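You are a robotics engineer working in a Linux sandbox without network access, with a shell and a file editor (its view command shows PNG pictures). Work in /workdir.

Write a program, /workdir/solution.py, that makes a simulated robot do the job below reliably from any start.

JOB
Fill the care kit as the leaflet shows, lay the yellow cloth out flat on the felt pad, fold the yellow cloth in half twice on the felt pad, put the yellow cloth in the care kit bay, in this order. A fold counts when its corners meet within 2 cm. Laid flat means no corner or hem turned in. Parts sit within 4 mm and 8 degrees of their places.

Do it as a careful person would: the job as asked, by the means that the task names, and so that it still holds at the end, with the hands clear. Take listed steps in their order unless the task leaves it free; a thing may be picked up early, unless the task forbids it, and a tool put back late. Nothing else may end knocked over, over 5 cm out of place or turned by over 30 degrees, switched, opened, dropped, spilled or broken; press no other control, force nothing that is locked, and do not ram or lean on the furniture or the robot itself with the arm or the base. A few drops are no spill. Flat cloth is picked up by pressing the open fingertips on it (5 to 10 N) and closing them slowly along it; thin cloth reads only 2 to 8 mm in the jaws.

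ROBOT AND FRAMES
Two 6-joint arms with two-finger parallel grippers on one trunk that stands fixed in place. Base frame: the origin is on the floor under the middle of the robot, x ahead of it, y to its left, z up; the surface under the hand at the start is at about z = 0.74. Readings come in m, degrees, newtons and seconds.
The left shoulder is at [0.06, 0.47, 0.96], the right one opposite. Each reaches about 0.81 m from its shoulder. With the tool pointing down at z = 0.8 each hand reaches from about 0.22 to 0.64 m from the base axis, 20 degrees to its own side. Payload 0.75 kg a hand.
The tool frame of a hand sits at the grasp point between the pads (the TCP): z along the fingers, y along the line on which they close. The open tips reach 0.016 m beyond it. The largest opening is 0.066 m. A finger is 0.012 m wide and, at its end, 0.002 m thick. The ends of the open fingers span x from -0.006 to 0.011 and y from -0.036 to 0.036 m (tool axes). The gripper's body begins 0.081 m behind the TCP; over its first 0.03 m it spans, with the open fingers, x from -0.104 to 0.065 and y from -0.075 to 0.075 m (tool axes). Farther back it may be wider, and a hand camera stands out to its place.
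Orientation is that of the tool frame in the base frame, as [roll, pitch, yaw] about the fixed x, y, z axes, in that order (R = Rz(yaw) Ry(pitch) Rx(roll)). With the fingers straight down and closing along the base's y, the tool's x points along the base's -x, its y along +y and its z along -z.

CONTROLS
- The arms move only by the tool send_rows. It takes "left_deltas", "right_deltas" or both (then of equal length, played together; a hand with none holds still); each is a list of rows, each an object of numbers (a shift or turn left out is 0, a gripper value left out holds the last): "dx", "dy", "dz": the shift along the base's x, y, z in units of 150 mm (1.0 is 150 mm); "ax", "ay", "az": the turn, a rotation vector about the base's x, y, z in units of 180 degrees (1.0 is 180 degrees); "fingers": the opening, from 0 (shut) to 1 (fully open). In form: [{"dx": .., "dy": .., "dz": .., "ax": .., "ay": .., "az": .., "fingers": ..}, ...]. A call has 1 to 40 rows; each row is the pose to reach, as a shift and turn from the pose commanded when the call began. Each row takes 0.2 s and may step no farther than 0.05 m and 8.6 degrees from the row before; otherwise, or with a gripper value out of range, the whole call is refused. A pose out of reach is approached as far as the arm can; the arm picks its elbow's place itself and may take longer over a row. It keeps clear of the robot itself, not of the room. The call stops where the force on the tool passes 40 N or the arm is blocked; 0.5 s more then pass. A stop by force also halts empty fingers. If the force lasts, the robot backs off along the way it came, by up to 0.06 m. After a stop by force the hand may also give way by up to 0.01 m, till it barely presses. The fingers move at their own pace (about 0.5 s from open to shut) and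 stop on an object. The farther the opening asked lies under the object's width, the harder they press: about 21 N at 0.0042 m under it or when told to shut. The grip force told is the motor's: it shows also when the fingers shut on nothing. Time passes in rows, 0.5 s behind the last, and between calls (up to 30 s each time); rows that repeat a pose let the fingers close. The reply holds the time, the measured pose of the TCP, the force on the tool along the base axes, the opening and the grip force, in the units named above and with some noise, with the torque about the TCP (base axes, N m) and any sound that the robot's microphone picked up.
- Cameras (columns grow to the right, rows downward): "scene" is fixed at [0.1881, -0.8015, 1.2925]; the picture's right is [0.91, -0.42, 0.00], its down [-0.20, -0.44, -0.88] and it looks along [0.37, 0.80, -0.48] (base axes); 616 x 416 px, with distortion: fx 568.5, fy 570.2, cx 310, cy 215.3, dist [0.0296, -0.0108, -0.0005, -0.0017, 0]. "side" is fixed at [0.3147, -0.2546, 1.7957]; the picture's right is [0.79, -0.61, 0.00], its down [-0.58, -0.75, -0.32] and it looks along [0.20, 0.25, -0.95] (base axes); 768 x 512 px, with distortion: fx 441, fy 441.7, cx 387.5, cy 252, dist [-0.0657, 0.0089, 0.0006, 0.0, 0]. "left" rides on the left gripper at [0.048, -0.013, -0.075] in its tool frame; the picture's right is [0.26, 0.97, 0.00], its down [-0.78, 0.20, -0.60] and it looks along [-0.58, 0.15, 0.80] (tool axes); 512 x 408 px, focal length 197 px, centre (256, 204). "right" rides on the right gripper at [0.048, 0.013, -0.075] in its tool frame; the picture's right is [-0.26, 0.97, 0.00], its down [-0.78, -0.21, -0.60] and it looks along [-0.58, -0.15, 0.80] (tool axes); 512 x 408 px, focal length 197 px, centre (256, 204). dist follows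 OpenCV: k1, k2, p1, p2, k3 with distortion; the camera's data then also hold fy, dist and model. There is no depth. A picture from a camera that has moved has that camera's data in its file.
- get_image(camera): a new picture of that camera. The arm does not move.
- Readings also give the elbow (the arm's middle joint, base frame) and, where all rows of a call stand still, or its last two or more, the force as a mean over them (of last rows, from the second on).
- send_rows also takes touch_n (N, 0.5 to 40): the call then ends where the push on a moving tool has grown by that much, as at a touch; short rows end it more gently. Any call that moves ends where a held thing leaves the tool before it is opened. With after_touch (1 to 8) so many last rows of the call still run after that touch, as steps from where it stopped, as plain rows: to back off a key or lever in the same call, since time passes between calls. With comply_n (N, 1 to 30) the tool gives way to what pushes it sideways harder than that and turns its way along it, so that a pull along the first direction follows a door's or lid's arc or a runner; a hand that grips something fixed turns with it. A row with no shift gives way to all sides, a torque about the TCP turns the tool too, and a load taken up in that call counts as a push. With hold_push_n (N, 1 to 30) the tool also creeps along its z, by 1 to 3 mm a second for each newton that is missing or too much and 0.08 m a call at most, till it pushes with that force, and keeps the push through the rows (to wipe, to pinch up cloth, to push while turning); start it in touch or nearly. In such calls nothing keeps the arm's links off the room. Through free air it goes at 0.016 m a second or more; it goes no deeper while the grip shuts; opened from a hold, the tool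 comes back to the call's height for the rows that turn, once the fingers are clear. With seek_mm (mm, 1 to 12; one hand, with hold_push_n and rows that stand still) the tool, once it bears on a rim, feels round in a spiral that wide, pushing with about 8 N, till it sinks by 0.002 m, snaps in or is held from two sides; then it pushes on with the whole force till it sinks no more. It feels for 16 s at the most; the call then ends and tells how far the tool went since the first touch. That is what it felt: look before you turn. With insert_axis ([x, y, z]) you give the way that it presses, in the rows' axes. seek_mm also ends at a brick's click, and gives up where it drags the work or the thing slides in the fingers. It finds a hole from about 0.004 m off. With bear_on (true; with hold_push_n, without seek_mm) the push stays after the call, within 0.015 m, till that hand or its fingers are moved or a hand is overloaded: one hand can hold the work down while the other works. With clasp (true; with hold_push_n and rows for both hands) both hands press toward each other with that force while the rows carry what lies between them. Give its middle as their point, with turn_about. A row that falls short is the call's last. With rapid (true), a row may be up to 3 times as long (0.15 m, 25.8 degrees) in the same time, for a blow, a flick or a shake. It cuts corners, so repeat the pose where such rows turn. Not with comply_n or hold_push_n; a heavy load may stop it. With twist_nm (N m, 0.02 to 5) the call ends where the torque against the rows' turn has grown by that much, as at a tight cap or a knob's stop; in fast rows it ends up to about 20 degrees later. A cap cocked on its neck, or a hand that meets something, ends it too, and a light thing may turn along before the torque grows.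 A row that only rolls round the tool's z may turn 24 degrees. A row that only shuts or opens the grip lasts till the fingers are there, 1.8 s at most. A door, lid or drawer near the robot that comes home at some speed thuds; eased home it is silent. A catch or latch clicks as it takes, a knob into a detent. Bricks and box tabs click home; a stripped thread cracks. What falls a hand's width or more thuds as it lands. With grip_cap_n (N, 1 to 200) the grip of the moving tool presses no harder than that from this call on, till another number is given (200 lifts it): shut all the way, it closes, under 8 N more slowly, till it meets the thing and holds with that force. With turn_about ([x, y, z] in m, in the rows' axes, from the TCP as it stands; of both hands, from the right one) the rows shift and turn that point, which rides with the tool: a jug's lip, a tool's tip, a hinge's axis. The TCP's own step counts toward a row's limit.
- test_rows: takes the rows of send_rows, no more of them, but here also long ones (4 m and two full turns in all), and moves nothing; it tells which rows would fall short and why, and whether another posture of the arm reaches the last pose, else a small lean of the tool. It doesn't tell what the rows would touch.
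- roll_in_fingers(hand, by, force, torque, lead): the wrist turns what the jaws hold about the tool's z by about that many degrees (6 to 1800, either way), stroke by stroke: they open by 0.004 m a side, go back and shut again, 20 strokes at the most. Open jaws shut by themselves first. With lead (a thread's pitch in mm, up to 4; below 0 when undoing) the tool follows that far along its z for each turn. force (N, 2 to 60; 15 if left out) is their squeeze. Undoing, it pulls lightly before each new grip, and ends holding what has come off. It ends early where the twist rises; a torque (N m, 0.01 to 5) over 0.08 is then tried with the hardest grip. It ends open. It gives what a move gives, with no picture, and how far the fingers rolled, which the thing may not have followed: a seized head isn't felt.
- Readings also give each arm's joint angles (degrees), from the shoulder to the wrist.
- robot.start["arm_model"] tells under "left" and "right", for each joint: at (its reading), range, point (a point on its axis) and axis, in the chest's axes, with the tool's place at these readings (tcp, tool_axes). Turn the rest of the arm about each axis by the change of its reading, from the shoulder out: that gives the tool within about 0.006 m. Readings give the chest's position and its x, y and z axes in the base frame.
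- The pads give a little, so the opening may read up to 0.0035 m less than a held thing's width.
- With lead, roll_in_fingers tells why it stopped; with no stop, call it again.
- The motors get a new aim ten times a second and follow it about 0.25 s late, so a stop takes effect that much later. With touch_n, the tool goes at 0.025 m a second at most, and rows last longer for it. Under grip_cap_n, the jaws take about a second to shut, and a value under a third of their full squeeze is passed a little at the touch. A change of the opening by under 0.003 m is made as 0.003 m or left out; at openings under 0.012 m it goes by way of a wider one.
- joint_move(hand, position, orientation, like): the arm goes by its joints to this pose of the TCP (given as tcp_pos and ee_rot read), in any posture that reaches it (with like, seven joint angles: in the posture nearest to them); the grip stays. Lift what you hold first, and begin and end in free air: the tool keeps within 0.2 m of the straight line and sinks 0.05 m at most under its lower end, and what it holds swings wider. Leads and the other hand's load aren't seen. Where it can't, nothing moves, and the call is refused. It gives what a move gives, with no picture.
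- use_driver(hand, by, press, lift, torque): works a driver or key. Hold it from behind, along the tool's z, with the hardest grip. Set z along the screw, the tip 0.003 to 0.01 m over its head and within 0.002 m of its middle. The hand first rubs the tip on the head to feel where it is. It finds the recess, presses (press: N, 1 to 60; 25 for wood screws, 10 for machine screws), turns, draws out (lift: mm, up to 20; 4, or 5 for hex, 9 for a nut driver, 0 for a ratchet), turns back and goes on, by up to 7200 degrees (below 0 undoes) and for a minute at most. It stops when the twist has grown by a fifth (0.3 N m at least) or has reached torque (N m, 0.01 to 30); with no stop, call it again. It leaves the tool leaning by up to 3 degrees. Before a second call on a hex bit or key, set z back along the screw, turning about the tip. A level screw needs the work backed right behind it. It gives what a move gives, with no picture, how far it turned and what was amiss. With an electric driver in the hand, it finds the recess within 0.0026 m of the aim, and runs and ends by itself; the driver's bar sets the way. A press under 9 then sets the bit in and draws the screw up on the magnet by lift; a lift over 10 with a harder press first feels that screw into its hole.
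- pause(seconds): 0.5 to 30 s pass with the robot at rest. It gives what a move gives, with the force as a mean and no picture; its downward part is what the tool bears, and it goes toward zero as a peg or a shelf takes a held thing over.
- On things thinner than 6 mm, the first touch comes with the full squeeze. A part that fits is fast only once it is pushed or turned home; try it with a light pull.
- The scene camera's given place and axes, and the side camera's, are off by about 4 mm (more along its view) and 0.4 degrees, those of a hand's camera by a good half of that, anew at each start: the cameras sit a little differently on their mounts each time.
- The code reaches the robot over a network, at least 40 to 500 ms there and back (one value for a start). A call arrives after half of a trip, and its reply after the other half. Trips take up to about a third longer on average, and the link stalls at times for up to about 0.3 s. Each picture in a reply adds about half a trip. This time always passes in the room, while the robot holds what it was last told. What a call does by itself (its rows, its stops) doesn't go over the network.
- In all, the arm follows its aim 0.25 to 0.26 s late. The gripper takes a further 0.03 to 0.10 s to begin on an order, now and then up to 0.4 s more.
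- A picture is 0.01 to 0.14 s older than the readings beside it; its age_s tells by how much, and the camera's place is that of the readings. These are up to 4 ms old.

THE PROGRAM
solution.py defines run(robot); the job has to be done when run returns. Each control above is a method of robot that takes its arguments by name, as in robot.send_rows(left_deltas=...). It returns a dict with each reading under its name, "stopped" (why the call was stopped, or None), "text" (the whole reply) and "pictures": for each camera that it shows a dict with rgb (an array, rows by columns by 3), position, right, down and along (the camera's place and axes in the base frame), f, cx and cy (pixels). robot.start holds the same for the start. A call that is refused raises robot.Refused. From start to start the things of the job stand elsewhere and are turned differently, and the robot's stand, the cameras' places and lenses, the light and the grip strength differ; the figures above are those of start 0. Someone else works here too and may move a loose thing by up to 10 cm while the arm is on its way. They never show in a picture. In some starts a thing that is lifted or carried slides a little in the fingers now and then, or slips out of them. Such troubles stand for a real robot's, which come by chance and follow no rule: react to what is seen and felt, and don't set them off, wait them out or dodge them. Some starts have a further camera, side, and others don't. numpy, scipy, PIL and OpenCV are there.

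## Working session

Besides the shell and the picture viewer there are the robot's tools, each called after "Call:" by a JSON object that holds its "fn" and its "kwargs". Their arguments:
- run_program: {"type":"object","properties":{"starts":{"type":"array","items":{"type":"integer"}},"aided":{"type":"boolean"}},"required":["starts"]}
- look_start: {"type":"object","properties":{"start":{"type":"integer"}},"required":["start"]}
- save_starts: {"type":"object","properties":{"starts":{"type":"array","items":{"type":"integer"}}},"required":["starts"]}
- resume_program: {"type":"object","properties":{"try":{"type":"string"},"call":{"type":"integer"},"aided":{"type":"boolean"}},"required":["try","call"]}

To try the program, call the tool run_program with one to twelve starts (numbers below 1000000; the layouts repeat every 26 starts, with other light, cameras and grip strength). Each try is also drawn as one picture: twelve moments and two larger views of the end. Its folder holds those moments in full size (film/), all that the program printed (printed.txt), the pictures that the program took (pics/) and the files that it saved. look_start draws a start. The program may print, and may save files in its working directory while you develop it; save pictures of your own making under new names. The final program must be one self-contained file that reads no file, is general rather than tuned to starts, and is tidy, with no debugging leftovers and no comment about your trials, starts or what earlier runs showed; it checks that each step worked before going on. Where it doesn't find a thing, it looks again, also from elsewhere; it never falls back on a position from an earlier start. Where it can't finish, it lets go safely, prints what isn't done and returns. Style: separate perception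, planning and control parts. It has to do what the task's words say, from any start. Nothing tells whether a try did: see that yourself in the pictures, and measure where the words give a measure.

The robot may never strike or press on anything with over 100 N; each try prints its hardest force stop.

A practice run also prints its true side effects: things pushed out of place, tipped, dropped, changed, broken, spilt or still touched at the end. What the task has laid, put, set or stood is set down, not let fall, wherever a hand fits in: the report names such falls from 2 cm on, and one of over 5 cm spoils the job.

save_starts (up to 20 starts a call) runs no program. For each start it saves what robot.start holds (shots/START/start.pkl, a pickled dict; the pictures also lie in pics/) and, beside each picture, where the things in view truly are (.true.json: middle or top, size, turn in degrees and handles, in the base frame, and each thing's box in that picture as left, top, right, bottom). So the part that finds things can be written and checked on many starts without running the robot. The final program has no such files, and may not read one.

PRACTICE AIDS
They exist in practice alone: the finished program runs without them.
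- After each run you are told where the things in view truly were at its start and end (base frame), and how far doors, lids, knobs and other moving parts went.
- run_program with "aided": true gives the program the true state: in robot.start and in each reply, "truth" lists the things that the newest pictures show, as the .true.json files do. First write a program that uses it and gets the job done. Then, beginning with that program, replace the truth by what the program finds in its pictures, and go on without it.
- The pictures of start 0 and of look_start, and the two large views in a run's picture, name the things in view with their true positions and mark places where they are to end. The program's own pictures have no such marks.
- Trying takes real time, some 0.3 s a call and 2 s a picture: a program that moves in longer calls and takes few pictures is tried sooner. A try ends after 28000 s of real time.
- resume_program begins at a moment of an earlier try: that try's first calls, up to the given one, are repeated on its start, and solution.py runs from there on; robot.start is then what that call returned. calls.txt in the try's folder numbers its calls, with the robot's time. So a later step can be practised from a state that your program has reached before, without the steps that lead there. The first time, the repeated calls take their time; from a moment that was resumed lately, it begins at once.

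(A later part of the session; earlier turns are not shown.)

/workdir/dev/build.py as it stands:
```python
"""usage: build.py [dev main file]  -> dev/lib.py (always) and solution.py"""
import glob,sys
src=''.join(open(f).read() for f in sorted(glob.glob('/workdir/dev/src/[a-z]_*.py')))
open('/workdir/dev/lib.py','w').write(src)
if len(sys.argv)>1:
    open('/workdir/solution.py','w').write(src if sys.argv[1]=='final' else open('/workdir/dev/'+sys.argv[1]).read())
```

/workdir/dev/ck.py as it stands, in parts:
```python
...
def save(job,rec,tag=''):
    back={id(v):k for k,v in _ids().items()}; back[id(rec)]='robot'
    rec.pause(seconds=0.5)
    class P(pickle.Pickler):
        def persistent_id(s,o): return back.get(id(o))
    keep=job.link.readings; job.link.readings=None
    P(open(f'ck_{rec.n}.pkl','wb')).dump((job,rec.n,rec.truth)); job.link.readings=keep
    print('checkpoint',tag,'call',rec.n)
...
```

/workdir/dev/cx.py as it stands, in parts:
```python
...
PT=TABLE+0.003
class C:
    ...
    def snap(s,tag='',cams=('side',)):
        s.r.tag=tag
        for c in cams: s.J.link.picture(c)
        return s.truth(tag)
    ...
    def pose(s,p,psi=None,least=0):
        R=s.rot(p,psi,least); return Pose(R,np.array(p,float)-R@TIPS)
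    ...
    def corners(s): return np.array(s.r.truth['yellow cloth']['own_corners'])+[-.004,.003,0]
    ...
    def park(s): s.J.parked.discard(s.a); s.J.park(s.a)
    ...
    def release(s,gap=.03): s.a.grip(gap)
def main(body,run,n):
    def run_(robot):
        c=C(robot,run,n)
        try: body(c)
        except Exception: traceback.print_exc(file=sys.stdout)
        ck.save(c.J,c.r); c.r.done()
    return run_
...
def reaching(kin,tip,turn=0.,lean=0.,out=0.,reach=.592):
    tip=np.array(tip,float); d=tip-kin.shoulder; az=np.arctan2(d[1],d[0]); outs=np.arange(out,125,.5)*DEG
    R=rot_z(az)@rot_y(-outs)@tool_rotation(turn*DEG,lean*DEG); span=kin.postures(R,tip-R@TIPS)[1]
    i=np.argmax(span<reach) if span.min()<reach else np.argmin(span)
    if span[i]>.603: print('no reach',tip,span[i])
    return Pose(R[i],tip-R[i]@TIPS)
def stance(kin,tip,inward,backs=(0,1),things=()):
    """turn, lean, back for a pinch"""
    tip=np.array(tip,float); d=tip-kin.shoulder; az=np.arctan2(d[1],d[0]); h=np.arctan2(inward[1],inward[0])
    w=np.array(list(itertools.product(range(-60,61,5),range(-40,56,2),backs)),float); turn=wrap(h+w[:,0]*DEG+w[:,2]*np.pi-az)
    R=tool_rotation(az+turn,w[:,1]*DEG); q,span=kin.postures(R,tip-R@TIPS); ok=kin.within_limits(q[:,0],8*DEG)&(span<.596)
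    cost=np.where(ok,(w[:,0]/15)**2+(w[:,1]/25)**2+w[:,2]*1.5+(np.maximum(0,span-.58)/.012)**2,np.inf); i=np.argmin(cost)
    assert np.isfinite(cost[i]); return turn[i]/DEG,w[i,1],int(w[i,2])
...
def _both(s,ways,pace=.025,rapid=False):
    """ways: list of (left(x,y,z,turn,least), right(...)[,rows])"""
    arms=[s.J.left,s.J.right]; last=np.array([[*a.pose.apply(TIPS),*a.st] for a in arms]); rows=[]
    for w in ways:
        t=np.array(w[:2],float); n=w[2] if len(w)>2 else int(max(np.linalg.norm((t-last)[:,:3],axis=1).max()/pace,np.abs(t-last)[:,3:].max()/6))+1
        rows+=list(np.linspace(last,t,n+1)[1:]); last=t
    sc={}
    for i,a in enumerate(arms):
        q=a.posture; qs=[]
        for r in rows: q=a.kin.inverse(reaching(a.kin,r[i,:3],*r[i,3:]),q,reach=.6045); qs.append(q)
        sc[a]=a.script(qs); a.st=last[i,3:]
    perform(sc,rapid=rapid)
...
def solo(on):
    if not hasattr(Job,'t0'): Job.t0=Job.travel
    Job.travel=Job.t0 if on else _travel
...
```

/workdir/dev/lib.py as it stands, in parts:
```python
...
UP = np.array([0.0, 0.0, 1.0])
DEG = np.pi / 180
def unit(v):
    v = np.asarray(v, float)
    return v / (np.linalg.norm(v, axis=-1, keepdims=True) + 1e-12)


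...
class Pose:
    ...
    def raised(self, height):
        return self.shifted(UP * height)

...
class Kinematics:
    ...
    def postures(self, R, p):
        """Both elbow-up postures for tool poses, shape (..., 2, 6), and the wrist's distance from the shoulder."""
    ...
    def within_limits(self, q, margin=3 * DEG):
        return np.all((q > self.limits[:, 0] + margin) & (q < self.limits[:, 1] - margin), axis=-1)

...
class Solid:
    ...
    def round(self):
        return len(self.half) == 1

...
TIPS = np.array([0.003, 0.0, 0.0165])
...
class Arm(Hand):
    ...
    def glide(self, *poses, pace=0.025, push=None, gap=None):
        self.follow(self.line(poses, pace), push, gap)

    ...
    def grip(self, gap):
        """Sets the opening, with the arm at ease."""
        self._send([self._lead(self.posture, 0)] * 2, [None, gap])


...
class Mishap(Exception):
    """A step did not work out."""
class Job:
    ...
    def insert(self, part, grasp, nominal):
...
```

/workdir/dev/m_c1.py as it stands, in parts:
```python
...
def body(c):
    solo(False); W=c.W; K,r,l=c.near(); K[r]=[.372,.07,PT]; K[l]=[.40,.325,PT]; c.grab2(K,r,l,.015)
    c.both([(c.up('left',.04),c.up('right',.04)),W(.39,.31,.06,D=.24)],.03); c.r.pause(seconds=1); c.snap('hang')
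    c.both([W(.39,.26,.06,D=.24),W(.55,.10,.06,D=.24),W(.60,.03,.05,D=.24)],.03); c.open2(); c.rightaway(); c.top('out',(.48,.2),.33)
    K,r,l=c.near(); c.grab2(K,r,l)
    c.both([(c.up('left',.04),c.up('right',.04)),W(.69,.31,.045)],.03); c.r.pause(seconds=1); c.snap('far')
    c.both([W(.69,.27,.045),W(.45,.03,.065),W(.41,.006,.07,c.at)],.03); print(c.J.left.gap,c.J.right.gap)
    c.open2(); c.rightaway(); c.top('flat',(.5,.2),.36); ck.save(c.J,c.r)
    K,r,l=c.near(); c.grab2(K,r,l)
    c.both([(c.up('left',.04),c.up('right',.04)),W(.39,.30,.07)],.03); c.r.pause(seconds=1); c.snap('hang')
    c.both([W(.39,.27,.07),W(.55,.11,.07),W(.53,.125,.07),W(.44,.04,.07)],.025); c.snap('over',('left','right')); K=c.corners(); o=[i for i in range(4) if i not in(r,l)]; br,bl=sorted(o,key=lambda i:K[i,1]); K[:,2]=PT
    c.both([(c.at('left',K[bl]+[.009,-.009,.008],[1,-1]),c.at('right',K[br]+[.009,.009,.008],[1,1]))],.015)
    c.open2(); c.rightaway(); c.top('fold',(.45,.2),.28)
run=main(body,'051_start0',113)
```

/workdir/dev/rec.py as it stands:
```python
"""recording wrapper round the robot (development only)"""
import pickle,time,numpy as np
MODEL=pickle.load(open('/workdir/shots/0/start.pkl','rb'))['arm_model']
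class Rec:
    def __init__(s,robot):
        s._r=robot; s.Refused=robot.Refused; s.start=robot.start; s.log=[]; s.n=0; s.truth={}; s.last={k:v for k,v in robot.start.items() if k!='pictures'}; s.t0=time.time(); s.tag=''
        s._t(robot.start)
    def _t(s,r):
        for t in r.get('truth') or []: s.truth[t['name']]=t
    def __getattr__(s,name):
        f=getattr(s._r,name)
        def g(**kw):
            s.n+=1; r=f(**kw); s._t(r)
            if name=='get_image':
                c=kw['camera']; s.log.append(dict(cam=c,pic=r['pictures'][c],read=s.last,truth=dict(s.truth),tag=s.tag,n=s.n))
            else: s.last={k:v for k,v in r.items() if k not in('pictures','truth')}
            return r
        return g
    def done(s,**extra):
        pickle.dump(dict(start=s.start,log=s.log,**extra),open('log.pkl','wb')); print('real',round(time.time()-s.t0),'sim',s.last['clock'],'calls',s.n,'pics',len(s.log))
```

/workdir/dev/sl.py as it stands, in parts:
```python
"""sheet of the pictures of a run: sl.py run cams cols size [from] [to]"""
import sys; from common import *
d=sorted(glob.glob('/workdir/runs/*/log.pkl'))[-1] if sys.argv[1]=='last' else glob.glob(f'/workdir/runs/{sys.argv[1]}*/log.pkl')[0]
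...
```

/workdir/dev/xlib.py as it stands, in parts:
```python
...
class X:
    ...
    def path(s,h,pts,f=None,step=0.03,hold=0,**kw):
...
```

Call:
{"fn": "resume_program", "kwargs": {"try": "051_start0", "call": 113, "aided": true}}

```text
start 0: the program ran to its end; ended at 222 s after 13 calls; force stops 0; side effects: ck cloth is still touched; picture: runs/052_start0/film.png
truly, at the start (base frame, m): care kit tray middle [0.501, -0.112, 0.753], turned -95.0 degrees; small oil bottle middle [0.746, -0.207, 0.783], turned -114.0 degrees; beeswax tin middle [0.707, -0.355, 0.752], turned -89.0 degrees; round wax dauber middle [0.672, -0.287, 0.776], turned -94.0 degrees; cork rubbing block middle [0.628, -0.389, 0.756], turned -110.0 degrees; cream filler stick middle [0.456, -0.35, 0.774], turned -77.0 degrees; orange filler stick middle [0.485, -0.291, 0.774], turned -77.0 degrees; red filler stick middle [0.496, -0.34, 0.774], turned -77.0 degrees; black filler stick middle [0.444, -0.301, 0.774], turned -77.0 degrees; yellow cloth middle [0.54, 0.24, 0.763], its own corners [[0.505, 0.229, 0.744], [0.56, 0.159, 0.744], [0.48, 0.21, 0.769], [0.612, 0.332, 0.748]], 20% lying open; felt pad top [0.555, 0.215, 0.743], turned -90.0 degrees; care kit bay top [0.448, -0.107, 0.746], turned -95.0 degrees; wax stick block middle [0.47, -0.32, 0.749], turned -77.0 degrees
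truly, at the end (base frame, m): care kit tray middle [0.501, -0.112, 0.753], turned -95.0 degrees; small oil bottle middle [0.746, -0.207, 0.783], turned -114.0 degrees; beeswax tin middle [0.707, -0.355, 0.752], turned -89.0 degrees; round wax dauber middle [0.672, -0.287, 0.776], turned -94.0 degrees; cork rubbing block middle [0.628, -0.389, 0.756], turned -110.0 degrees; cream filler stick middle [0.456, -0.35, 0.774], turned -77.0 degrees; orange filler stick middle [0.485, -0.291, 0.774], turned -77.0 degrees; red filler stick middle [0.496, -0.34, 0.774], turned -77.0 degrees; black filler stick middle [0.444, -0.301, 0.774], turned -77.0 degrees; yellow cloth middle [0.479, 0.171, 0.753], its own corners [[0.412, 0.31, 0.812], [0.622, 0.281, 0.744], [0.58, 0.005, 0.742], [0.351, 0.108, 0.77]], 81% lying open; felt pad top [0.555, 0.215, 0.743], turned -90.0 degrees; care kit bay top [0.448, -0.107, 0.746], turned -95.0 degrees; wax stick block middle [0.47, -0.32, 0.749], turned -77.0 degrees
grab right [ 6.2 -2.   2.7] z0 2.7 turn -21 lean 20.0 back 0 gap 0.002
grab left [ 1.8 -3.6  1.2] z0 0.8 turn -27 lean 0.0 back 0 gap 0.0026
Traceback (most recent call last):
  File "/workdir/dev/cx.py", line 97, in run_
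    try: body(c)
         ~~~~^^^
  File "solution.py", line 5, in body
    c.both([(c.up('left',.04),c.up('right',.04)),W(.39,.31,.06,D=.24)],.03); c.r.pause(seconds=1); c.snap('hang')
    ~~~~~~^^^^^^^^^^^^^^^^^^^^^^^^^^^^^^^^^^^^^^^^^^^^^^^^^^^^^^^^^^^^^^^^^
  File "/workdir/dev/cx.py", line 139, in _both
    perform(sc,rapid=rapid)
    ~~~~~~~^^^^^^^^^^^^^^^^
  File "/workdir/dev/lib.py", line 1369, in perform
    raise Interrupted(stopped)
lib.Interrupted: stopped in row 4 (right hand): the held thing left the tool; the commanded pose is now the measured one
checkpoint  call 126
real 49 sim 222.3 calls 126 pics 1
```

```bash
cd /workdir/dev; python sl.py last left,right 5 340
```

```text
Traceback (most recent call last):
  File "/workdir/dev/sl.py", line 22, in <module>
    save('a',sheet(ims[a:b],cols)); print(d,len(ims))
             ~~~~~^^^^^^^^^^^^^^^
  File "/workdir/dev/common.py", line 12, in sheet
    h=max(i.shape[0] for i in ims); w=max(i.shape[1] for i in ims)
ValueError: max() iterable argument is empty
```

View /workdir/view/a.png

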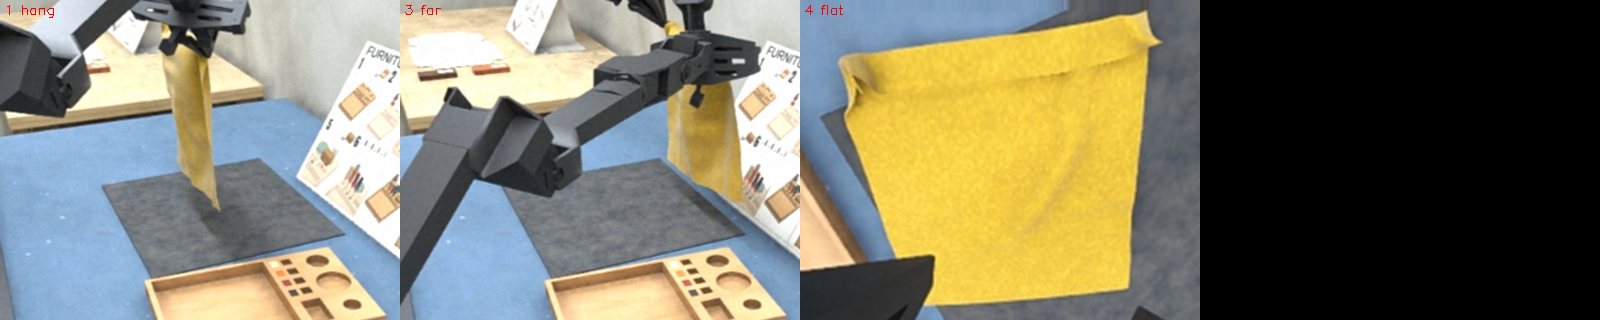

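```bash
cd /workdir/dev; python - <<'EOF'
s=open('m_c1.py').read()
s=s.replace("K,r,l=c.near(); K[r]=[.372,.07,PT]; K[l]=[.40,.325,PT]; c.grab2(K,r,l,.015)","c.snap(); K=c.corners(); n0=unit([-1,-.45,0]); n3=unit([.25,1,0]); c.grab('right',K[3]+n3*.014,n3); c.grab('left',K[0]+n0*.012,n0)")
s=s.replace("'051_start0',113","'050_start0',86").replace("D=.24","D=.255")
open('m_c1.py','w').write(s)
EOF
python build.py m_c1.py
```

```text
(no output)
```

Call:
{"fn": "resume_program", "kwargs": {"try": "050_start0", "call": 86, "aided": true}}

```text
start 0: the program ran to its end; ended at 181 s after 18 calls; force stops 0; side effects: ck cloth is still touched; picture: runs/053_start0/film.png
truly, at the start (base frame, m): care kit tray middle [0.501, -0.112, 0.753], turned -95.0 degrees; small oil bottle middle [0.746, -0.207, 0.783], turned -114.0 degrees; beeswax tin middle [0.707, -0.355, 0.752], turned -89.0 degrees; round wax dauber middle [0.672, -0.287, 0.776], turned -94.0 degrees; cork rubbing block middle [0.628, -0.389, 0.756], turned -110.0 degrees; cream filler stick middle [0.456, -0.35, 0.774], turned -77.0 degrees; orange filler stick middle [0.485, -0.291, 0.774], turned -77.0 degrees; red filler stick middle [0.496, -0.34, 0.774], turned -77.0 degrees; black filler stick middle [0.444, -0.301, 0.774], turned -77.0 degrees; yellow cloth middle [0.54, 0.24, 0.763], its own corners [[0.505, 0.229, 0.744], [0.56, 0.159, 0.744], [0.48, 0.21, 0.769], [0.612, 0.332, 0.748]], 20% lying open; felt pad top [0.555, 0.215, 0.743], turned -90.0 degrees; care kit bay top [0.448, -0.107, 0.746], turned -95.0 degrees; wax stick block middle [0.47, -0.32, 0.749], turned -77.0 degrees
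truly, at the end (base frame, m): care kit tray middle [0.501, -0.112, 0.753], turned -95.0 degrees; small oil bottle middle [0.746, -0.207, 0.783], turned -114.0 degrees; beeswax tin middle [0.707, -0.355, 0.752], turned -89.0 degrees; round wax dauber middle [0.672, -0.287, 0.776], turned -94.0 degrees; cork rubbing block middle [0.628, -0.389, 0.756], turned -110.0 degrees; cream filler stick middle [0.456, -0.35, 0.774], turned -77.0 degrees; orange filler stick middle [0.485, -0.291, 0.774], turned -77.0 degrees; red filler stick middle [0.496, -0.34, 0.774], turned -77.0 degrees; black filler stick middle [0.444, -0.301, 0.774], turned -77.0 degrees; yellow cloth middle [0.4, 0.157, 0.948], its own corners [[0.396, 0.305, 1.065], [0.391, 0.268, 0.79], [0.428, 0.039, 0.837], [0.395, 0.055, 1.066]], 11% lying open; felt pad top [0.555, 0.215, 0.743], turned -90.0 degrees; care kit bay top [0.448, -0.107, 0.746], turned -95.0 degrees
 [[531, 247, 748], [399, 398, 744], [473, 286, 744], [370, 45, 745]] top 0.783 open 0.43
grab right [ 7.5 -2.5  0.7] z0 0.6 turn 16 lean 12.0 back 0 gap 0.0026
  int 0.006 -0.0007
grab left [-0.4 -0.7 -0.8] z0 -0.8 turn -130 lean 0.0 back 0 gap 0.0012
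hang [[396, 305, 1065], [392, 268, 790], [432, 46, 837], [395, 55, 1065]] top 1.084 open 0.11
Traceback (most recent call last):
  File "/workdir/dev/cx.py", line 97, in run_
    try: body(c)
         ~~~~^^^
  File "solution.py", line 6, in body
    c.both([W(.39,.26,.06,D=.255),W(.55,.10,.06,D=.255),W(.60,.03,.05,D=.255)],.03); c.open2(); c.rightaway(); c.top('out',(.48,.2),.33)
    ~~~~~~^^^^^^^^^^^^^^^^^^^^^^^^^^^^^^^^^^^^^^^^^^^^^^^^^^^^^^^^^^^^^^^^^^^^^^^^^
  File "/workdir/dev/cx.py", line 138, in _both
    sc[a]=a.script(qs); a.st=last[i,3:]
          ~~~~~~~~^^^^
  File "/workdir/dev/lib.py", line 1309, in script
    moving = np.abs(posture - resting) > self.NEGLIGIBLE
                    ~~~~~~~~^~~~~~~~~
TypeError: unsupported operand type(s) for -: 'NoneType' and 'float'
checkpoint  call 104
real 108 sim 181.3 calls 104 pics 2
```

```bash
cd /workdir/dev; python sl.py last left,right 5 340
```

```text
Traceback (most recent call last):
  File "/workdir/dev/sl.py", line 22, in <module>
    save('a',sheet(ims[a:b],cols)); print(d,len(ims))
             ~~~~~^^^^^^^^^^^^^^^
  File "/workdir/dev/common.py", line 12, in sheet
    h=max(i.shape[0] for i in ims); w=max(i.shape[1] for i in ims)
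ValueError: max() iterable argument is empty
```

```bash
cd /workdir/dev; python - <<'EOF'
s=open('cx.py').read()
s=s.replace("""span=kin.postures(R,tip-R@TIPS)[1]
    i=np.argmax""","""q,span=kin.postures(R,tip-R@TIPS); span=np.maximum(span,.592+(q[:,0,1]-kin.limits[1,1]+4*DEG)*.2)
    i=np.argmax""")
s=s.replace("ok=kin.within_limits(q[:,0],8*DEG)&(span<.596)","ok=kin.within_limits(q[:,0],3*DEG)&(span<.596)&(np.abs(q[:,0,5])<165*DEG)")
s=s.replace("q,reach=.6045)","q,reach=.6045,margin=1*DEG)")
open('cx.py','w').write(s)
s=open('m_c1.py').read()
a=s.index("c.snap(); K=c.corners(); n0"); b=s.index("    c.both([W(.39,.26")
s=s[:a]+"c.J.left.st=np.array(W(.39,.31,.06,D=.255)[0][3:]); c.J.right.st=np.array(W(.39,.31,.06,D=.255)[1][3:])\n"+s[b:]
s=s.replace("'050_start0',86","'053_start0',104").replace("W(.60,.03,.05,D=.255)","W(.58,.05,.04,D=.255)")
open('m_c1.py','w').write(s)
EOF
python build.py m_c1.py
```

```text
(no output)
```

Call:
{"fn": "resume_program", "kwargs": {"try": "053_start0", "call": 104, "aided": true}}

```text
start 0: the program ran to its end; ended at 242 s after 31 calls; force stops 0; side effects: none; picture: runs/054_start0/film.png
truly, at the start (base frame, m): care kit tray middle [0.501, -0.112, 0.753], turned -95.0 degrees; small oil bottle middle [0.746, -0.207, 0.783], turned -114.0 degrees; beeswax tin middle [0.707, -0.355, 0.752], turned -89.0 degrees; round wax dauber middle [0.672, -0.287, 0.776], turned -94.0 degrees; cork rubbing block middle [0.628, -0.389, 0.756], turned -110.0 degrees; cream filler stick middle [0.456, -0.35, 0.774], turned -77.0 degrees; orange filler stick middle [0.485, -0.291, 0.774], turned -77.0 degrees; red filler stick middle [0.496, -0.34, 0.774], turned -77.0 degrees; black filler stick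 middle [0.444, -0.301, 0.774], turned -77.0 degrees; yellow cloth middle [0.54, 0.24, 0.763], its own corners [[0.505, 0.229, 0.744], [0.56, 0.159, 0.744], [0.48, 0.21, 0.769], [0.612, 0.332, 0.748]], 20% lying open; felt pad top [0.555, 0.215, 0.743], turned -90.0 degrees; care kit bay top [0.448, -0.107, 0.746], turned -95.0 degrees; wax stick block middle [0.47, -0.32, 0.749], turned -77.0 degrees
truly, at the end (base frame, m): care kit tray middle [0.501, -0.112, 0.753], turned -95.0 degrees; small oil bottle middle [0.746, -0.207, 0.783], turned -114.0 degrees; beeswax tin middle [0.707, -0.355, 0.752], turned -89.0 degrees; round wax dauber middle [0.672, -0.287, 0.776], turned -94.0 degrees; cork rubbing block middle [0.628, -0.389, 0.756], turned -110.0 degrees; cream filler stick middle [0.456, -0.35, 0.774], turned -77.0 degrees; orange filler stick middle [0.485, -0.291, 0.774], turned -77.0 degrees; red filler stick middle [0.496, -0.34, 0.774], turned -77.0 degrees; black filler stick middle [0.444, -0.301, 0.774], turned -77.0 degrees; yellow cloth middle [0.549, 0.068, 0.756], its own corners [[0.694, 0.085, 0.756], [0.61, 0.009, 0.761], [0.402, 0.027, 0.765], [0.613, 0.018, 0.749]], 35% lying open; felt pad top [0.555, 0.215, 0.743], turned -90.0 degrees; care kit bay top [0.448, -0.107, 0.746], turned -95.0 degrees; wax stick block middle [0.47, -0.32, 0.749], turned -77.0 degrees
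out [[626, 284, 748], [387, 267, 744], [466, 36, 746], [689, 46, 744]] top 0.778 open 0.83
grab right [-0.1 -0.1  2.6] z0 2.8 turn 12 lean 22.0 back 0 gap 0.0026
grab left [ 0.4 -4.   1. ] z0 1.1 turn 5 lean 0.0 back 0 gap 0.0
far [[711, 83, 758], [724, 25, 842], [701, 17, 1010], [712, 2, 868]] top 1.059 open 0.12
0.0 0.0024
flat [[694, 85, 756], [610, 9, 761], [402, 27, 765], [613, 18, 749]] top 0.79 open 0.35
checkpoint  call 133
Traceback (most recent call last):
  File "/workdir/dev/cx.py", line 97, in run_
    try: body(c)
         ~~~~^^^
  File "solution.py", line 10, in body
    K,r,l=c.near(); c.grab2(K,r,l)
                    ~~~~~~~^^^^^^^
  File "/workdir/dev/cx.py", line 184, in _grab2
    s.grab('right',K[r]+a*inset,a); s.grab('left',K[l]+b*inset,b)
    ~~~~~~^^^^^^^^^^^^^^^^^^^^^^^^
  File "/workdir/dev/cx.py", line 153, in _grab
    s.use(hand); a=s.a; p=np.r_[p[:2],PT+(h or 0)]; turn,lean,a.back=stance(a.kin,p,inward,backs); a.st=np.array([turn,lean,0]); P=reaching(a.kin,p,turn,lean,0,.6)
                                                                     ~~~~~~^^^^^^^^^^^^^^^^^^^^^^
  File "/workdir/dev/cx.py", line 123, in stance
    assert np.isfinite(cost[i]); return turn[i]/DEG,w[i,1],int(w[i,2])
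           ~~~~~~~~~~~^^^^^^^^^
AssertionError
checkpoint  call 135
real 130 sim 241.6 calls 135 pics 5
```

```bash
cd /workdir/dev; python sl.py last left,right 5 340
```

```text
/workdir/runs/054_start0/log.pkl 2
```

View /workdir/view/a.png

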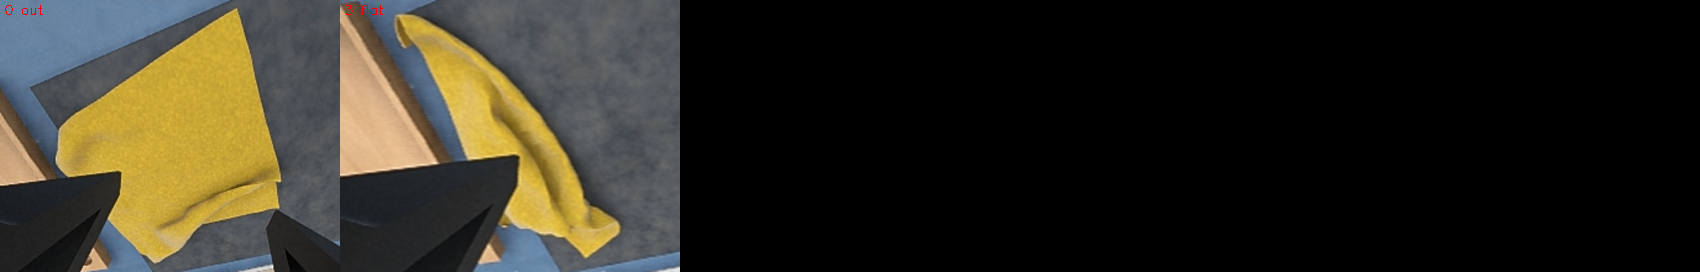

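```bash
cd /workdir/dev; cat >> cx.py <<'EOF'
def _sure(s,hand,p,n,inset=.015,**k):
    a=getattr(s.J,hand)
    for t in range(3):
        s.grab(hand,p+n*(inset+.003*t),n,**k)
        if a.gap>.001: return
        a.grip(.044); a.glide(a.pose.raised(.03))
    raise Mishap('no hold')
def _grab2(s,K,r,l,inset=.015):
    e=unit(K[l]-K[r]); n=np.cross(e,UP); s.sure('right',K[r],unit(n+e),inset); s.sure('left',K[l],unit(n-e),inset)
C.sure=_sure; C.grab2=_grab2
EOF
cat > m_c1.py <<'EOF'
import sys; sys.path.insert(0,'/workdir/dev')
from cx import *
def body(c):
    solo(False); W=lambda *a,**k: c.W(*a,D=.258,**k)
    K,r,l=c.near(); c.grab2(K,r,l); print(np.linalg.norm(np.subtract(*c.tips())))
    c.both([(c.up('left',.04),c.up('right',.04)),W(.40,.30,.08)],.03); c.r.pause(seconds=1); c.snap('hang'); ck.save(c.J,c.r)
    c.both([W(.40,.27,.08),W(.56,.11,.08),W(.54,.125,.08),W(.45,.04,.08)],.025); c.snap('over',('left','right')); K=c.corners(); o=[i for i in range(4) if i not in(r,l)]; br,bl=sorted(o,key=lambda i:K[i,1]); K[:,2]=PT
    c.both([(c.at('left',K[bl]+[.011,-.011,.008],[1,-1]),c.at('right',K[br]+[.011,.011,.008],[1,1]))],.015)
    c.open2(); c.rightaway(); c.top('fold',(.45,.2),.28)
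run=main(body,'037_start0',216)
EOF
python build.py m_c1.py
```

```text
(no output)
```

Call:
{"fn": "resume_program", "kwargs": {"try": "037_start0", "call": 216, "aided": true}}

```text
start 0: the program ran to its end; ended at 330 s after 4 calls; force stops 0; side effects: none; picture: runs/055_start0/film.png
truly, at the start (base frame, m): care kit tray middle [0.501, -0.112, 0.753], turned -95.0 degrees; small oil bottle middle [0.746, -0.207, 0.783], turned -114.0 degrees; beeswax tin middle [0.707, -0.355, 0.752], turned -89.0 degrees; round wax dauber middle [0.672, -0.287, 0.776], turned -94.0 degrees; cork rubbing block middle [0.628, -0.389, 0.756], turned -110.0 degrees; cream filler stick middle [0.456, -0.35, 0.774], turned -77.0 degrees; orange filler stick middle [0.485, -0.291, 0.774], turned -77.0 degrees; red filler stick middle [0.496, -0.34, 0.774], turned -77.0 degrees; black filler stick middle [0.444, -0.301, 0.774], turned -77.0 degrees; yellow cloth middle [0.54, 0.24, 0.763], its own corners [[0.505, 0.229, 0.744], [0.56, 0.159, 0.744], [0.48, 0.21, 0.769], [0.612, 0.332, 0.748]], 20% lying open; felt pad top [0.555, 0.215, 0.743], turned -90.0 degrees; care kit bay top [0.448, -0.107, 0.746], turned -95.0 degrees; wax stick block middle [0.47, -0.32, 0.749], turned -77.0 degrees
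truly, at the end (base frame, m): care kit tray middle [0.501, -0.112, 0.753], turned -95.0 degrees; small oil bottle middle [0.746, -0.207, 0.783], turned -114.0 degrees; beeswax tin middle [0.707, -0.355, 0.752], turned -89.0 degrees; round wax dauber middle [0.672, -0.287, 0.776], turned -94.0 degrees; cork rubbing block middle [0.628, -0.389, 0.756], turned -110.0 degrees; cream filler stick middle [0.456, -0.35, 0.774], turned -77.0 degrees; orange filler stick middle [0.485, -0.291, 0.774], turned -77.0 degrees; red filler stick middle [0.496, -0.34, 0.774], turned -77.0 degrees; black filler stick middle [0.444, -0.301, 0.774], turned -77.0 degrees; yellow cloth middle [0.535, 0.233, 0.745], its own corners [[0.381, 0.113, 0.744], [0.422, 0.388, 0.744], [0.691, 0.35, 0.751], [0.643, 0.083, 0.747]], 97% lying open; felt pad top [0.555, 0.215, 0.743], turned -90.0 degrees; care kit bay top [0.448, -0.107, 0.746], turned -95.0 degrees; wax stick block middle [0.47, -0.32, 0.749], turned -77.0 degrees; leaflet middle [0.859, 0.066, 0.873], turned -88.0 degrees
Traceback (most recent call last):
  File "/workdir/dev/cx.py", line 97, in run_
    try: body(c)
         ~~~~^^^
  File "solution.py", line 5, in body
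    K,r,l=c.near(); c.grab2(K,r,l); print(np.linalg.norm(np.subtract(*c.tips())))
                    ~~~~~~~^^^^^^^
  File "/workdir/dev/cx.py", line 196, in _grab2
    e=unit(K[l]-K[r]); n=np.cross(e,UP); s.sure('right',K[r],unit(n+e),inset); s.sure('left',K[l],unit(n-e),inset)
                                         ~~~~~~^^^^^^^^^^^^^^^^^^^^^^^^^^^^^^
  File "/workdir/dev/cx.py", line 191, in _sure
    s.grab(hand,p+n*(inset+.003*t),n,**k)
    ~~~~~~^^^^^^^^^^^^^^^^^^^^^^^^^^^^^^^
  File "/workdir/dev/cx.py", line 154, in _grab
    a.grip(gap); s.J.travel(a,a.kin.inverse(P.raised(.07),Kinematics.EASY,reach=.604))
                 ~~~~~~~~~~^^^^^^^^^^^^^^^^^^^^^^^^^^^^^^^^^^^^^^^^^^^^^^^^^^^^^^^^^^^
  File "/workdir/dev/cx.py", line 144, in _travel
    for stop in route(arm.kin,arm.posture,posture,self.scene.others(),self.held): arm.swing(stop)
                                                                                  ~~~~~~~~~^^^^^^
  File "/workdir/dev/lib.py", line 1295, in swing
    stopped = self.link.call(
  File "/workdir/dev/lib.py", line 1261, in call
    self.readings = getattr(self.robot, control)(**arguments)
                    ~~~~~~~~~~~~~~~~~~~~~~~~~~~~^^^^^^^^^^^^^
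  File "/workdir/dev/rec.py", line 13, in g
    s.n+=1; r=f(**kw); s._t(r)
              ~^^^^^^
Refused: it found no way there; nothing moved
checkpoint  call 220
real 3 sim 329.9 calls 220 pics 1
```

```bash
cd /workdir/dev; FULL=1 python sl.py last left,right 3 440
```

```text
Traceback (most recent call last):
  File "/workdir/dev/sl.py", line 22, in <module>
    save('a',sheet(ims[a:b],cols)); print(d,len(ims))
             ~~~~~^^^^^^^^^^^^^^^
  File "/workdir/dev/common.py", line 12, in sheet
    h=max(i.shape[0] for i in ims); w=max(i.shape[1] for i in ims)
ValueError: max() iterable argument is empty
```

View /workdir/view/a.png

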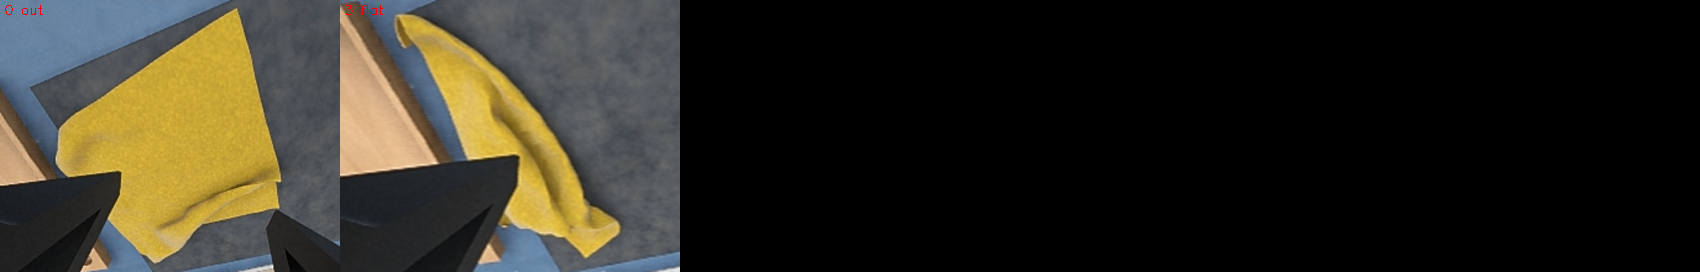

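```bash
cd /workdir/dev; sed -i 's/^import sys; from common import \*$/import sys; from common import *; save("a",np.zeros((20,20,3),np.uint8))/' sl.py
python - <<'EOF'
s=open('cx.py').read()
s=s.replace("except Exception: traceback.print_exc(file=sys.stdout)","except Exception: print(traceback.format_exc()[-330:])")
s=s.replace("    e=unit(K[l]-K[r]); n=np.cross(e,UP); s.sure(","    s.park(); e=unit(K[l]-K[r]); n=np.cross(e,UP); s.sure(")
open('cx.py','w').write(s)
EOF
```

```text
(no output)
```

Call:
{"fn": "resume_program", "kwargs": {"try": "037_start0", "call": 216, "aided": true}}

```text
start 0: the program ran to its end; ended at 359 s after 14 calls; force stops 0; side effects: ck cloth is still touched; picture: runs/056_start0/film.png
truly, at the start (base frame, m): care kit tray middle [0.501, -0.112, 0.753], turned -95.0 degrees; small oil bottle middle [0.746, -0.207, 0.783], turned -114.0 degrees; beeswax tin middle [0.707, -0.355, 0.752], turned -89.0 degrees; round wax dauber middle [0.672, -0.287, 0.776], turned -94.0 degrees; cork rubbing block middle [0.628, -0.389, 0.756], turned -110.0 degrees; cream filler stick middle [0.456, -0.35, 0.774], turned -77.0 degrees; orange filler stick middle [0.485, -0.291, 0.774], turned -77.0 degrees; red filler stick middle [0.496, -0.34, 0.774], turned -77.0 degrees; black filler stick middle [0.444, -0.301, 0.774], turned -77.0 degrees; yellow cloth middle [0.54, 0.24, 0.763], its own corners [[0.505, 0.229, 0.744], [0.56, 0.159, 0.744], [0.48, 0.21, 0.769], [0.612, 0.332, 0.748]], 20% lying open; felt pad top [0.555, 0.215, 0.743], turned -90.0 degrees; care kit bay top [0.448, -0.107, 0.746], turned -95.0 degrees; wax stick block middle [0.47, -0.32, 0.749], turned -77.0 degrees
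truly, at the end (base frame, m): care kit tray middle [0.501, -0.112, 0.753], turned -95.0 degrees; small oil bottle middle [0.746, -0.207, 0.783], turned -114.0 degrees; beeswax tin middle [0.707, -0.355, 0.752], turned -89.0 degrees; round wax dauber middle [0.672, -0.287, 0.776], turned -94.0 degrees; cork rubbing block middle [0.628, -0.389, 0.756], turned -110.0 degrees; cream filler stick middle [0.456, -0.35, 0.774], turned -77.0 degrees; orange filler stick middle [0.485, -0.291, 0.774], turned -77.0 degrees; red filler stick middle [0.496, -0.34, 0.774], turned -77.0 degrees; black filler stick middle [0.444, -0.301, 0.774], turned -77.0 degrees; yellow cloth middle [0.528, 0.233, 0.749], its own corners [[0.382, 0.116, 0.779], [0.409, 0.378, 0.744], [0.683, 0.353, 0.747], [0.634, 0.081, 0.747]], 93% lying open; felt pad top [0.555, 0.215, 0.743], turned -90.0 degrees; care kit bay top [0.448, -0.107, 0.746], turned -95.0 degrees
grab right [-2.9  2.5  2.6] z0 2.5 turn -20 lean 30.0 back 0 gap 0.002
grab left [-1.8 -3.7 -0.8] z0 -0.6 turn -40 lean 0.0 back 0 gap 0.002
0.25093854459885906
^^^^^^^^^^^^^^^^^^^^^^
  File "/workdir/dev/cx.py", line 139, in _both
    perform(sc,rapid=rapid)
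    ~~~~~~~^^^^^^^^^^^^^^^^
  File "/workdir/dev/lib.py", line 1369, in perform
    raise Interrupted(stopped)
lib.Interrupted: stopped in row 3 (left hand): the held thing left the tool; the commanded pose is now the measured one

checkpoint  call 230
real 79 sim 359.2 calls 230 pics 1
```

```bash
cd /workdir/dev; FULL=1 python sl.py last left,right 3 440 2>&1 | tail -1
```

```text
ValueError: max() iterable argument is empty
```

View /workdir/view/a.png

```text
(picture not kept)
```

```bash
cd /workdir/dev; cat > m_c1.py <<'EOF'
import sys; sys.path.insert(0,'/workdir/dev')
from cx import *
def body(c):
    solo(False); L,R=c.J.arms
    for inset in (.015,.021,.027):
        K,r,l=c.near(); c.grab2(K,r,l,inset); a,b=c.tips(); D=np.linalg.norm(a-b); e=unit(a-b); out=[round(D*1000)]; c.snap('pinched',('left',))
        try:
            for d in np.arange(-.015,.04,.005):
                c.both([([*(a+e*d/2+UP*.035),*L.st],[*(b-e*d/2+UP*.035),*R.st])],.02); out.append((round(d*1000),round((np.linalg.norm(np.subtract(*c.tips()))-D)*1000),round(L.gap*1000,1),round(R.gap*1000,1)))
        except Interrupted as x: out.append(str(x)[:60])
        print(inset,out); c.snap('pulled')
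        c.both([([*(a+UP*.006),*L.st],[*(b+UP*.006),*R.st])],.02); c.open2(); c.rightaway(); c.top('after',(.45,.22),.25)
run=main(body,'037_start0',216)
EOF
python build.py m_c1.py
```

```text
(no output)
```

Call:
{"fn": "resume_program", "kwargs": {"try": "037_start0", "call": 216, "aided": true}}

```text
start 0: the program ran to its end; ended at 476 s after 101 calls; force stops 0; side effects: none; picture: runs/057_start0/film.png
truly, at the start (base frame, m): care kit tray middle [0.501, -0.112, 0.753], turned -95.0 degrees; small oil bottle middle [0.746, -0.207, 0.783], turned -114.0 degrees; beeswax tin middle [0.707, -0.355, 0.752], turned -89.0 degrees; round wax dauber middle [0.672, -0.287, 0.776], turned -94.0 degrees; cork rubbing block middle [0.628, -0.389, 0.756], turned -110.0 degrees; cream filler stick middle [0.456, -0.35, 0.774], turned -77.0 degrees; orange filler stick middle [0.485, -0.291, 0.774], turned -77.0 degrees; red filler stick middle [0.496, -0.34, 0.774], turned -77.0 degrees; black filler stick middle [0.444, -0.301, 0.774], turned -77.0 degrees; yellow cloth middle [0.54, 0.24, 0.763], its own corners [[0.505, 0.229, 0.744], [0.56, 0.159, 0.744], [0.48, 0.21, 0.769], [0.612, 0.332, 0.748]], 20% lying open; felt pad top [0.555, 0.215, 0.743], turned -90.0 degrees; care kit bay top [0.448, -0.107, 0.746], turned -95.0 degrees; wax stick block middle [0.47, -0.32, 0.749], turned -77.0 degrees
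truly, at the end (base frame, m): care kit tray middle [0.501, -0.112, 0.753], turned -95.0 degrees; small oil bottle middle [0.746, -0.207, 0.783], turned -114.0 degrees; beeswax tin middle [0.707, -0.355, 0.752], turned -89.0 degrees; round wax dauber middle [0.672, -0.287, 0.776], turned -94.0 degrees; cork rubbing block middle [0.628, -0.389, 0.756], turned -110.0 degrees; cream filler stick middle [0.456, -0.35, 0.774], turned -77.0 degrees; orange filler stick middle [0.485, -0.291, 0.774], turned -77.0 degrees; red filler stick middle [0.496, -0.34, 0.774], turned -77.0 degrees; black filler stick middle [0.444, -0.301, 0.774], turned -77.0 degrees; yellow cloth middle [0.474, 0.239, 0.747], its own corners [[0.375, 0.123, 0.747], [0.437, 0.386, 0.744], [0.628, 0.343, 0.747], [0.548, 0.079, 0.747]], 76% lying open; felt pad top [0.555, 0.215, 0.743], turned -90.0 degrees; care kit bay top [0.448, -0.107, 0.746], turned -95.0 degrees; wax stick block middle [0.47, -0.32, 0.749], turned -77.0 degrees
grab right [-9.2  7.   2.7] z0 2.3 turn -20 lean 30.0 back 0 gap 0.0028
grab left [-2.6 -0.7 -2.3] z0 -2.1 turn -40 lean 0.0 back 0 gap 0.0016
pinched [[377, 120, 744], [428, 377, 744], [684, 351, 747], [633, 79, 747]] top 0.761 open 0.93
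0.015 [250, (-15, -15, 1.6, 2.8), (-10, -11, 1.6, 2.8), (-5, -6, 1.6, 2.8), (0, 1, 1.6, 2.8), (5, 4, 1.6, 2.8), (10, 8, 1.6, 2.8), (15, 11, 1.6, 2.8), (20, 13, 1.6, 2.8), (25, 14, 1.6, 2.8), (30, 16, 1.6, 3.0), (35, 20, 1.6, 2.6)]
pulled [[374, 111, 781], [429, 384, 778], [670, 349, 747], [622, 80, 747]] top 0.794 open 0.87
after [[382, 116, 744], [419, 382, 744], [670, 349, 747], [622, 80, 747]] top 0.759 open 0.93
grab right [-4.7  7.9  4.7] z0 4.6 turn -19 lean 32.0 back 0 gap 0.0022
grab left [ 0.9 -2.2  0.5] z0 0.6 turn -37 lean 0.0 back 0 gap 0.002
pinched [[393, 111, 749], [402, 373, 744], [657, 352, 747], [608, 79, 747]] top 0.763 open 0.85
0.021 [230, (-15, -15, 2.0, 2.2), (-10, -10, 2.0, 2.2), (-5, -6, 2.0, 2.2), (0, -1, 2.0, 2.2), (5, 3, 2.0, 2.2), (10, 4, 2.0, 2.2), (15, 6, 2.0, 2.2), (20, 8, 2.0, 2.2), (25, 9, 2.0, 2.2), (30, 10, 2.0, 2.2), (35, 11, 2.0, 2.2)]
pulled [[384, 111, 789], [421, 376, 754], [648, 350, 746], [592, 80, 747]] top 0.798 open 0.79
after [[391, 114, 748], [428, 378, 744], [648, 350, 747], [592, 80, 747]] top 0.767 open 0.83
grab right [-4.5  4.7  4.8] z0 5.1 turn -18 lean 36.0 back 0 gap 0.0024
  int 0.0052 0.0003
grab left [ 2.3 -2.2  0.3] z0 0.5 turn -37 lean 0.0 back 0 gap 0.0032
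pinched [[389, 113, 744], [439, 382, 744], [638, 350, 747], [579, 80, 747]] top 0.765 open 0.77
0.027 [222, (-15, -20, 3.0, 2.4), (-10, -16, 3.0, 2.4), (-5, -10, 3.0, 2.4), (0, -8, 3.2, 2.4), (5, -2, 3.2, 2.4), (10, 3, 3.2, 2.4), (15, 4, 3.2, 2.4), (20, 6, 3.2, 2.4), (25, 7, 3.2, 2.4), (30, 9, 3.2, 2.4), (35, 10, 3.2, 2.4)]
pulled [[378, 120, 766], [442, 386, 771], [627, 343, 747], [549, 79, 747]] top 0.819 open 0.71
after [[375, 123, 747], [437, 386, 744], [628, 343, 747], [548, 79, 747]] top 0.775 open 0.76
checkpoint  call 317
real 375 sim 475.6 calls 317 pics 12
```

```bash
cd /workdir/dev; python sl.py last left 6 280 2>&1 | tail -1
```

```text
/workdir/runs/057_start0/log.pkl 6
```

View /workdir/view/a.png

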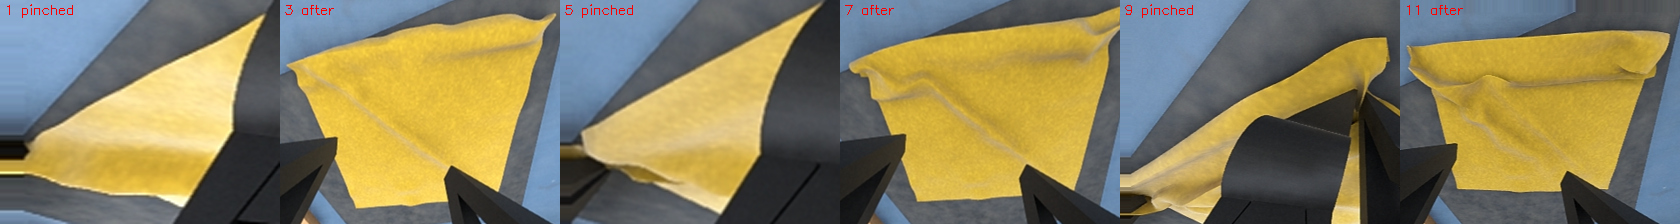

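```bash
cd /workdir/dev; cat > m_c1.py <<'EOF'
import sys; sys.path.insert(0,'/workdir/dev')
from cx import *
def body(c):
    solo(False); W=lambda *a,**k: c.W(*a,D=.256,**k)
    K,r,l=c.near(); c.grab2(K,r,l,.016); print(np.linalg.norm(np.subtract(*c.tips())))
    c.both([(c.up('left',.04),c.up('right',.04)),W(.40,.30,.08)],.03); c.r.pause(seconds=1); c.snap('hang'); ck.save(c.J,c.r)
    c.both([W(.40,.27,.08),W(.56,.11,.08),W(.54,.125,.08),W(.45,.04,.08)],.025); c.snap('over',('left','right')); K=c.corners(); o=[i for i in range(4) if i not in(r,l)]; br,bl=sorted(o,key=lambda i:K[i,1]); K[:,2]=PT
    c.both([(c.at('left',K[bl]+[.011,-.011,.008],[1,-1]),c.at('right',K[br]+[.011,.011,.008],[1,1]))],.015)
    c.open2(); c.rightaway(); c.top('fold',(.45,.2),.28)
run=main(body,'037_start0',216)
EOF
python build.py m_c1.py
```

```text
(no output)
```

Call:
{"fn": "resume_program", "kwargs": {"try": "037_start0", "call": 216, "aided": true}}

```text
start 0: the program ran to its end; ended at 372 s after 28 calls; force stops 0; side effects: none; picture: runs/058_start0/film.png
truly, at the start (base frame, m): care kit tray middle [0.501, -0.112, 0.753], turned -95.0 degrees; small oil bottle middle [0.746, -0.207, 0.783], turned -114.0 degrees; beeswax tin middle [0.707, -0.355, 0.752], turned -89.0 degrees; round wax dauber middle [0.672, -0.287, 0.776], turned -94.0 degrees; cork rubbing block middle [0.628, -0.389, 0.756], turned -110.0 degrees; cream filler stick middle [0.456, -0.35, 0.774], turned -77.0 degrees; orange filler stick middle [0.485, -0.291, 0.774], turned -77.0 degrees; red filler stick middle [0.496, -0.34, 0.774], turned -77.0 degrees; black filler stick middle [0.444, -0.301, 0.774], turned -77.0 degrees; yellow cloth middle [0.54, 0.24,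 0.763], its own corners [[0.505, 0.229, 0.744], [0.56, 0.159, 0.744], [0.48, 0.21, 0.769], [0.612, 0.332, 0.748]], 20% lying open; felt pad top [0.555, 0.215, 0.743], turned -90.0 degrees; care kit bay top [0.448, -0.107, 0.746], turned -95.0 degrees; wax stick block middle [0.47, -0.32, 0.749], turned -77.0 degrees
truly, at the end (base frame, m): care kit tray middle [0.501, -0.112, 0.753], turned -95.0 degrees; small oil bottle middle [0.746, -0.207, 0.783], turned -114.0 degrees; beeswax tin middle [0.707, -0.355, 0.752], turned -89.0 degrees; round wax dauber middle [0.672, -0.287, 0.776], turned -94.0 degrees; cork rubbing block middle [0.628, -0.389, 0.756], turned -110.0 degrees; cream filler stick middle [0.456, -0.35, 0.774], turned -77.0 degrees; orange filler stick middle [0.485, -0.291, 0.774], turned -77.0 degrees; red filler stick middle [0.496, -0.34, 0.774], turned -77.0 degrees; black filler stick middle [0.444, -0.301, 0.774], turned -77.0 degrees; yellow cloth middle [0.492, 0.199, 0.746], its own corners [[0.431, 0.063, 0.748], [0.431, 0.329, 0.747], [0.427, 0.336, 0.744], [0.429, 0.063, 0.744]], 50% lying open; felt pad top [0.555, 0.215, 0.743], turned -90.0 degrees; care kit bay top [0.448, -0.107, 0.746], turned -95.0 degrees; wax stick block middle [0.47, -0.32, 0.749], turned -77.0 degrees
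grab right [-5.3  4.8  2.7] z0 2.2 turn -19 lean 30.0 back 0 gap 0.002
grab left [-0.6  0.7 -2.2] z0 -0.8 turn -39 lean 0.0 back 0 gap 0.0016
0.25212156855632284
hang [[398, 68, 1036], [401, 330, 1044], [405, 335, 796], [442, 69, 801]] top 1.056 open 0.15
checkpoint  call 233
over [[446, 68, 782], [452, 335, 784], [427, 335, 745], [430, 63, 744]] top 0.797 open 0.5
fold [[431, 63, 748], [431, 329, 747], [427, 336, 744], [429, 63, 744]] top 0.76 open 0.5
checkpoint  call 244
real 97 sim 372.1 calls 244 pics 5
```

```bash
cd /workdir/dev; FULL=1 python sl.py last left,right 3 440 2>&1 | tail -1
```

```text
/workdir/runs/058_start0/log.pkl 3
```

View /workdir/view/a.png

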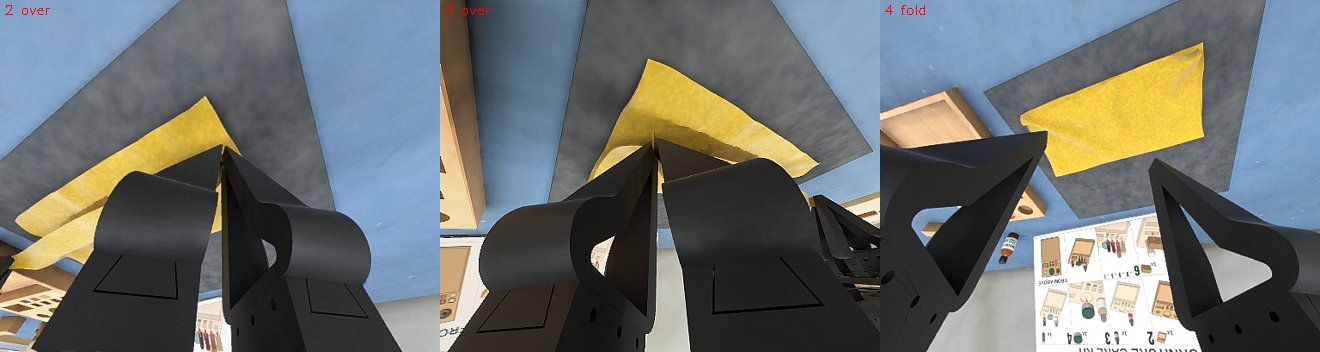

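```bash
cd /workdir/dev; cat > m_c1.py <<'EOF'
import sys; sys.path.insert(0,'/workdir/dev')
from cx import *
def body(c):
    solo(False); c.snap(); K=c.corners(); K[:,2]=PT; n=np.array([0,1.,0]); x=K[0,0]+.066
    c.sure('left',K[0]+[.066,0,0],n,.014,gap=.04); c.snap('pinched',('left',))
    A=lambda y,z,f=c.air: f('left',np.array([x,y,PT+z]),n)
    c.one('left',[c.up('left',.04),A(.17,.17),A(.16,.30),A(.09,.30)],.03); c.r.pause(seconds=1); c.snap('hang',('scene','left'))
    c.one('left',[A(.09,.27),A(.25,.11),A(.23,.125),A(.15,.05)],.025); c.snap('over',('left',)); K=c.corners(); K[:,2]=PT
    c.one('left',[c.at('left',(K[1]+K[2])/2+[.066,.014,.014],n)],.015); c.release(.04); c.top('fold2',(.48,.17),.2)
run=main(body,'058_start0',244)
EOF
python build.py m_c1.py
```

```text
(no output)
```

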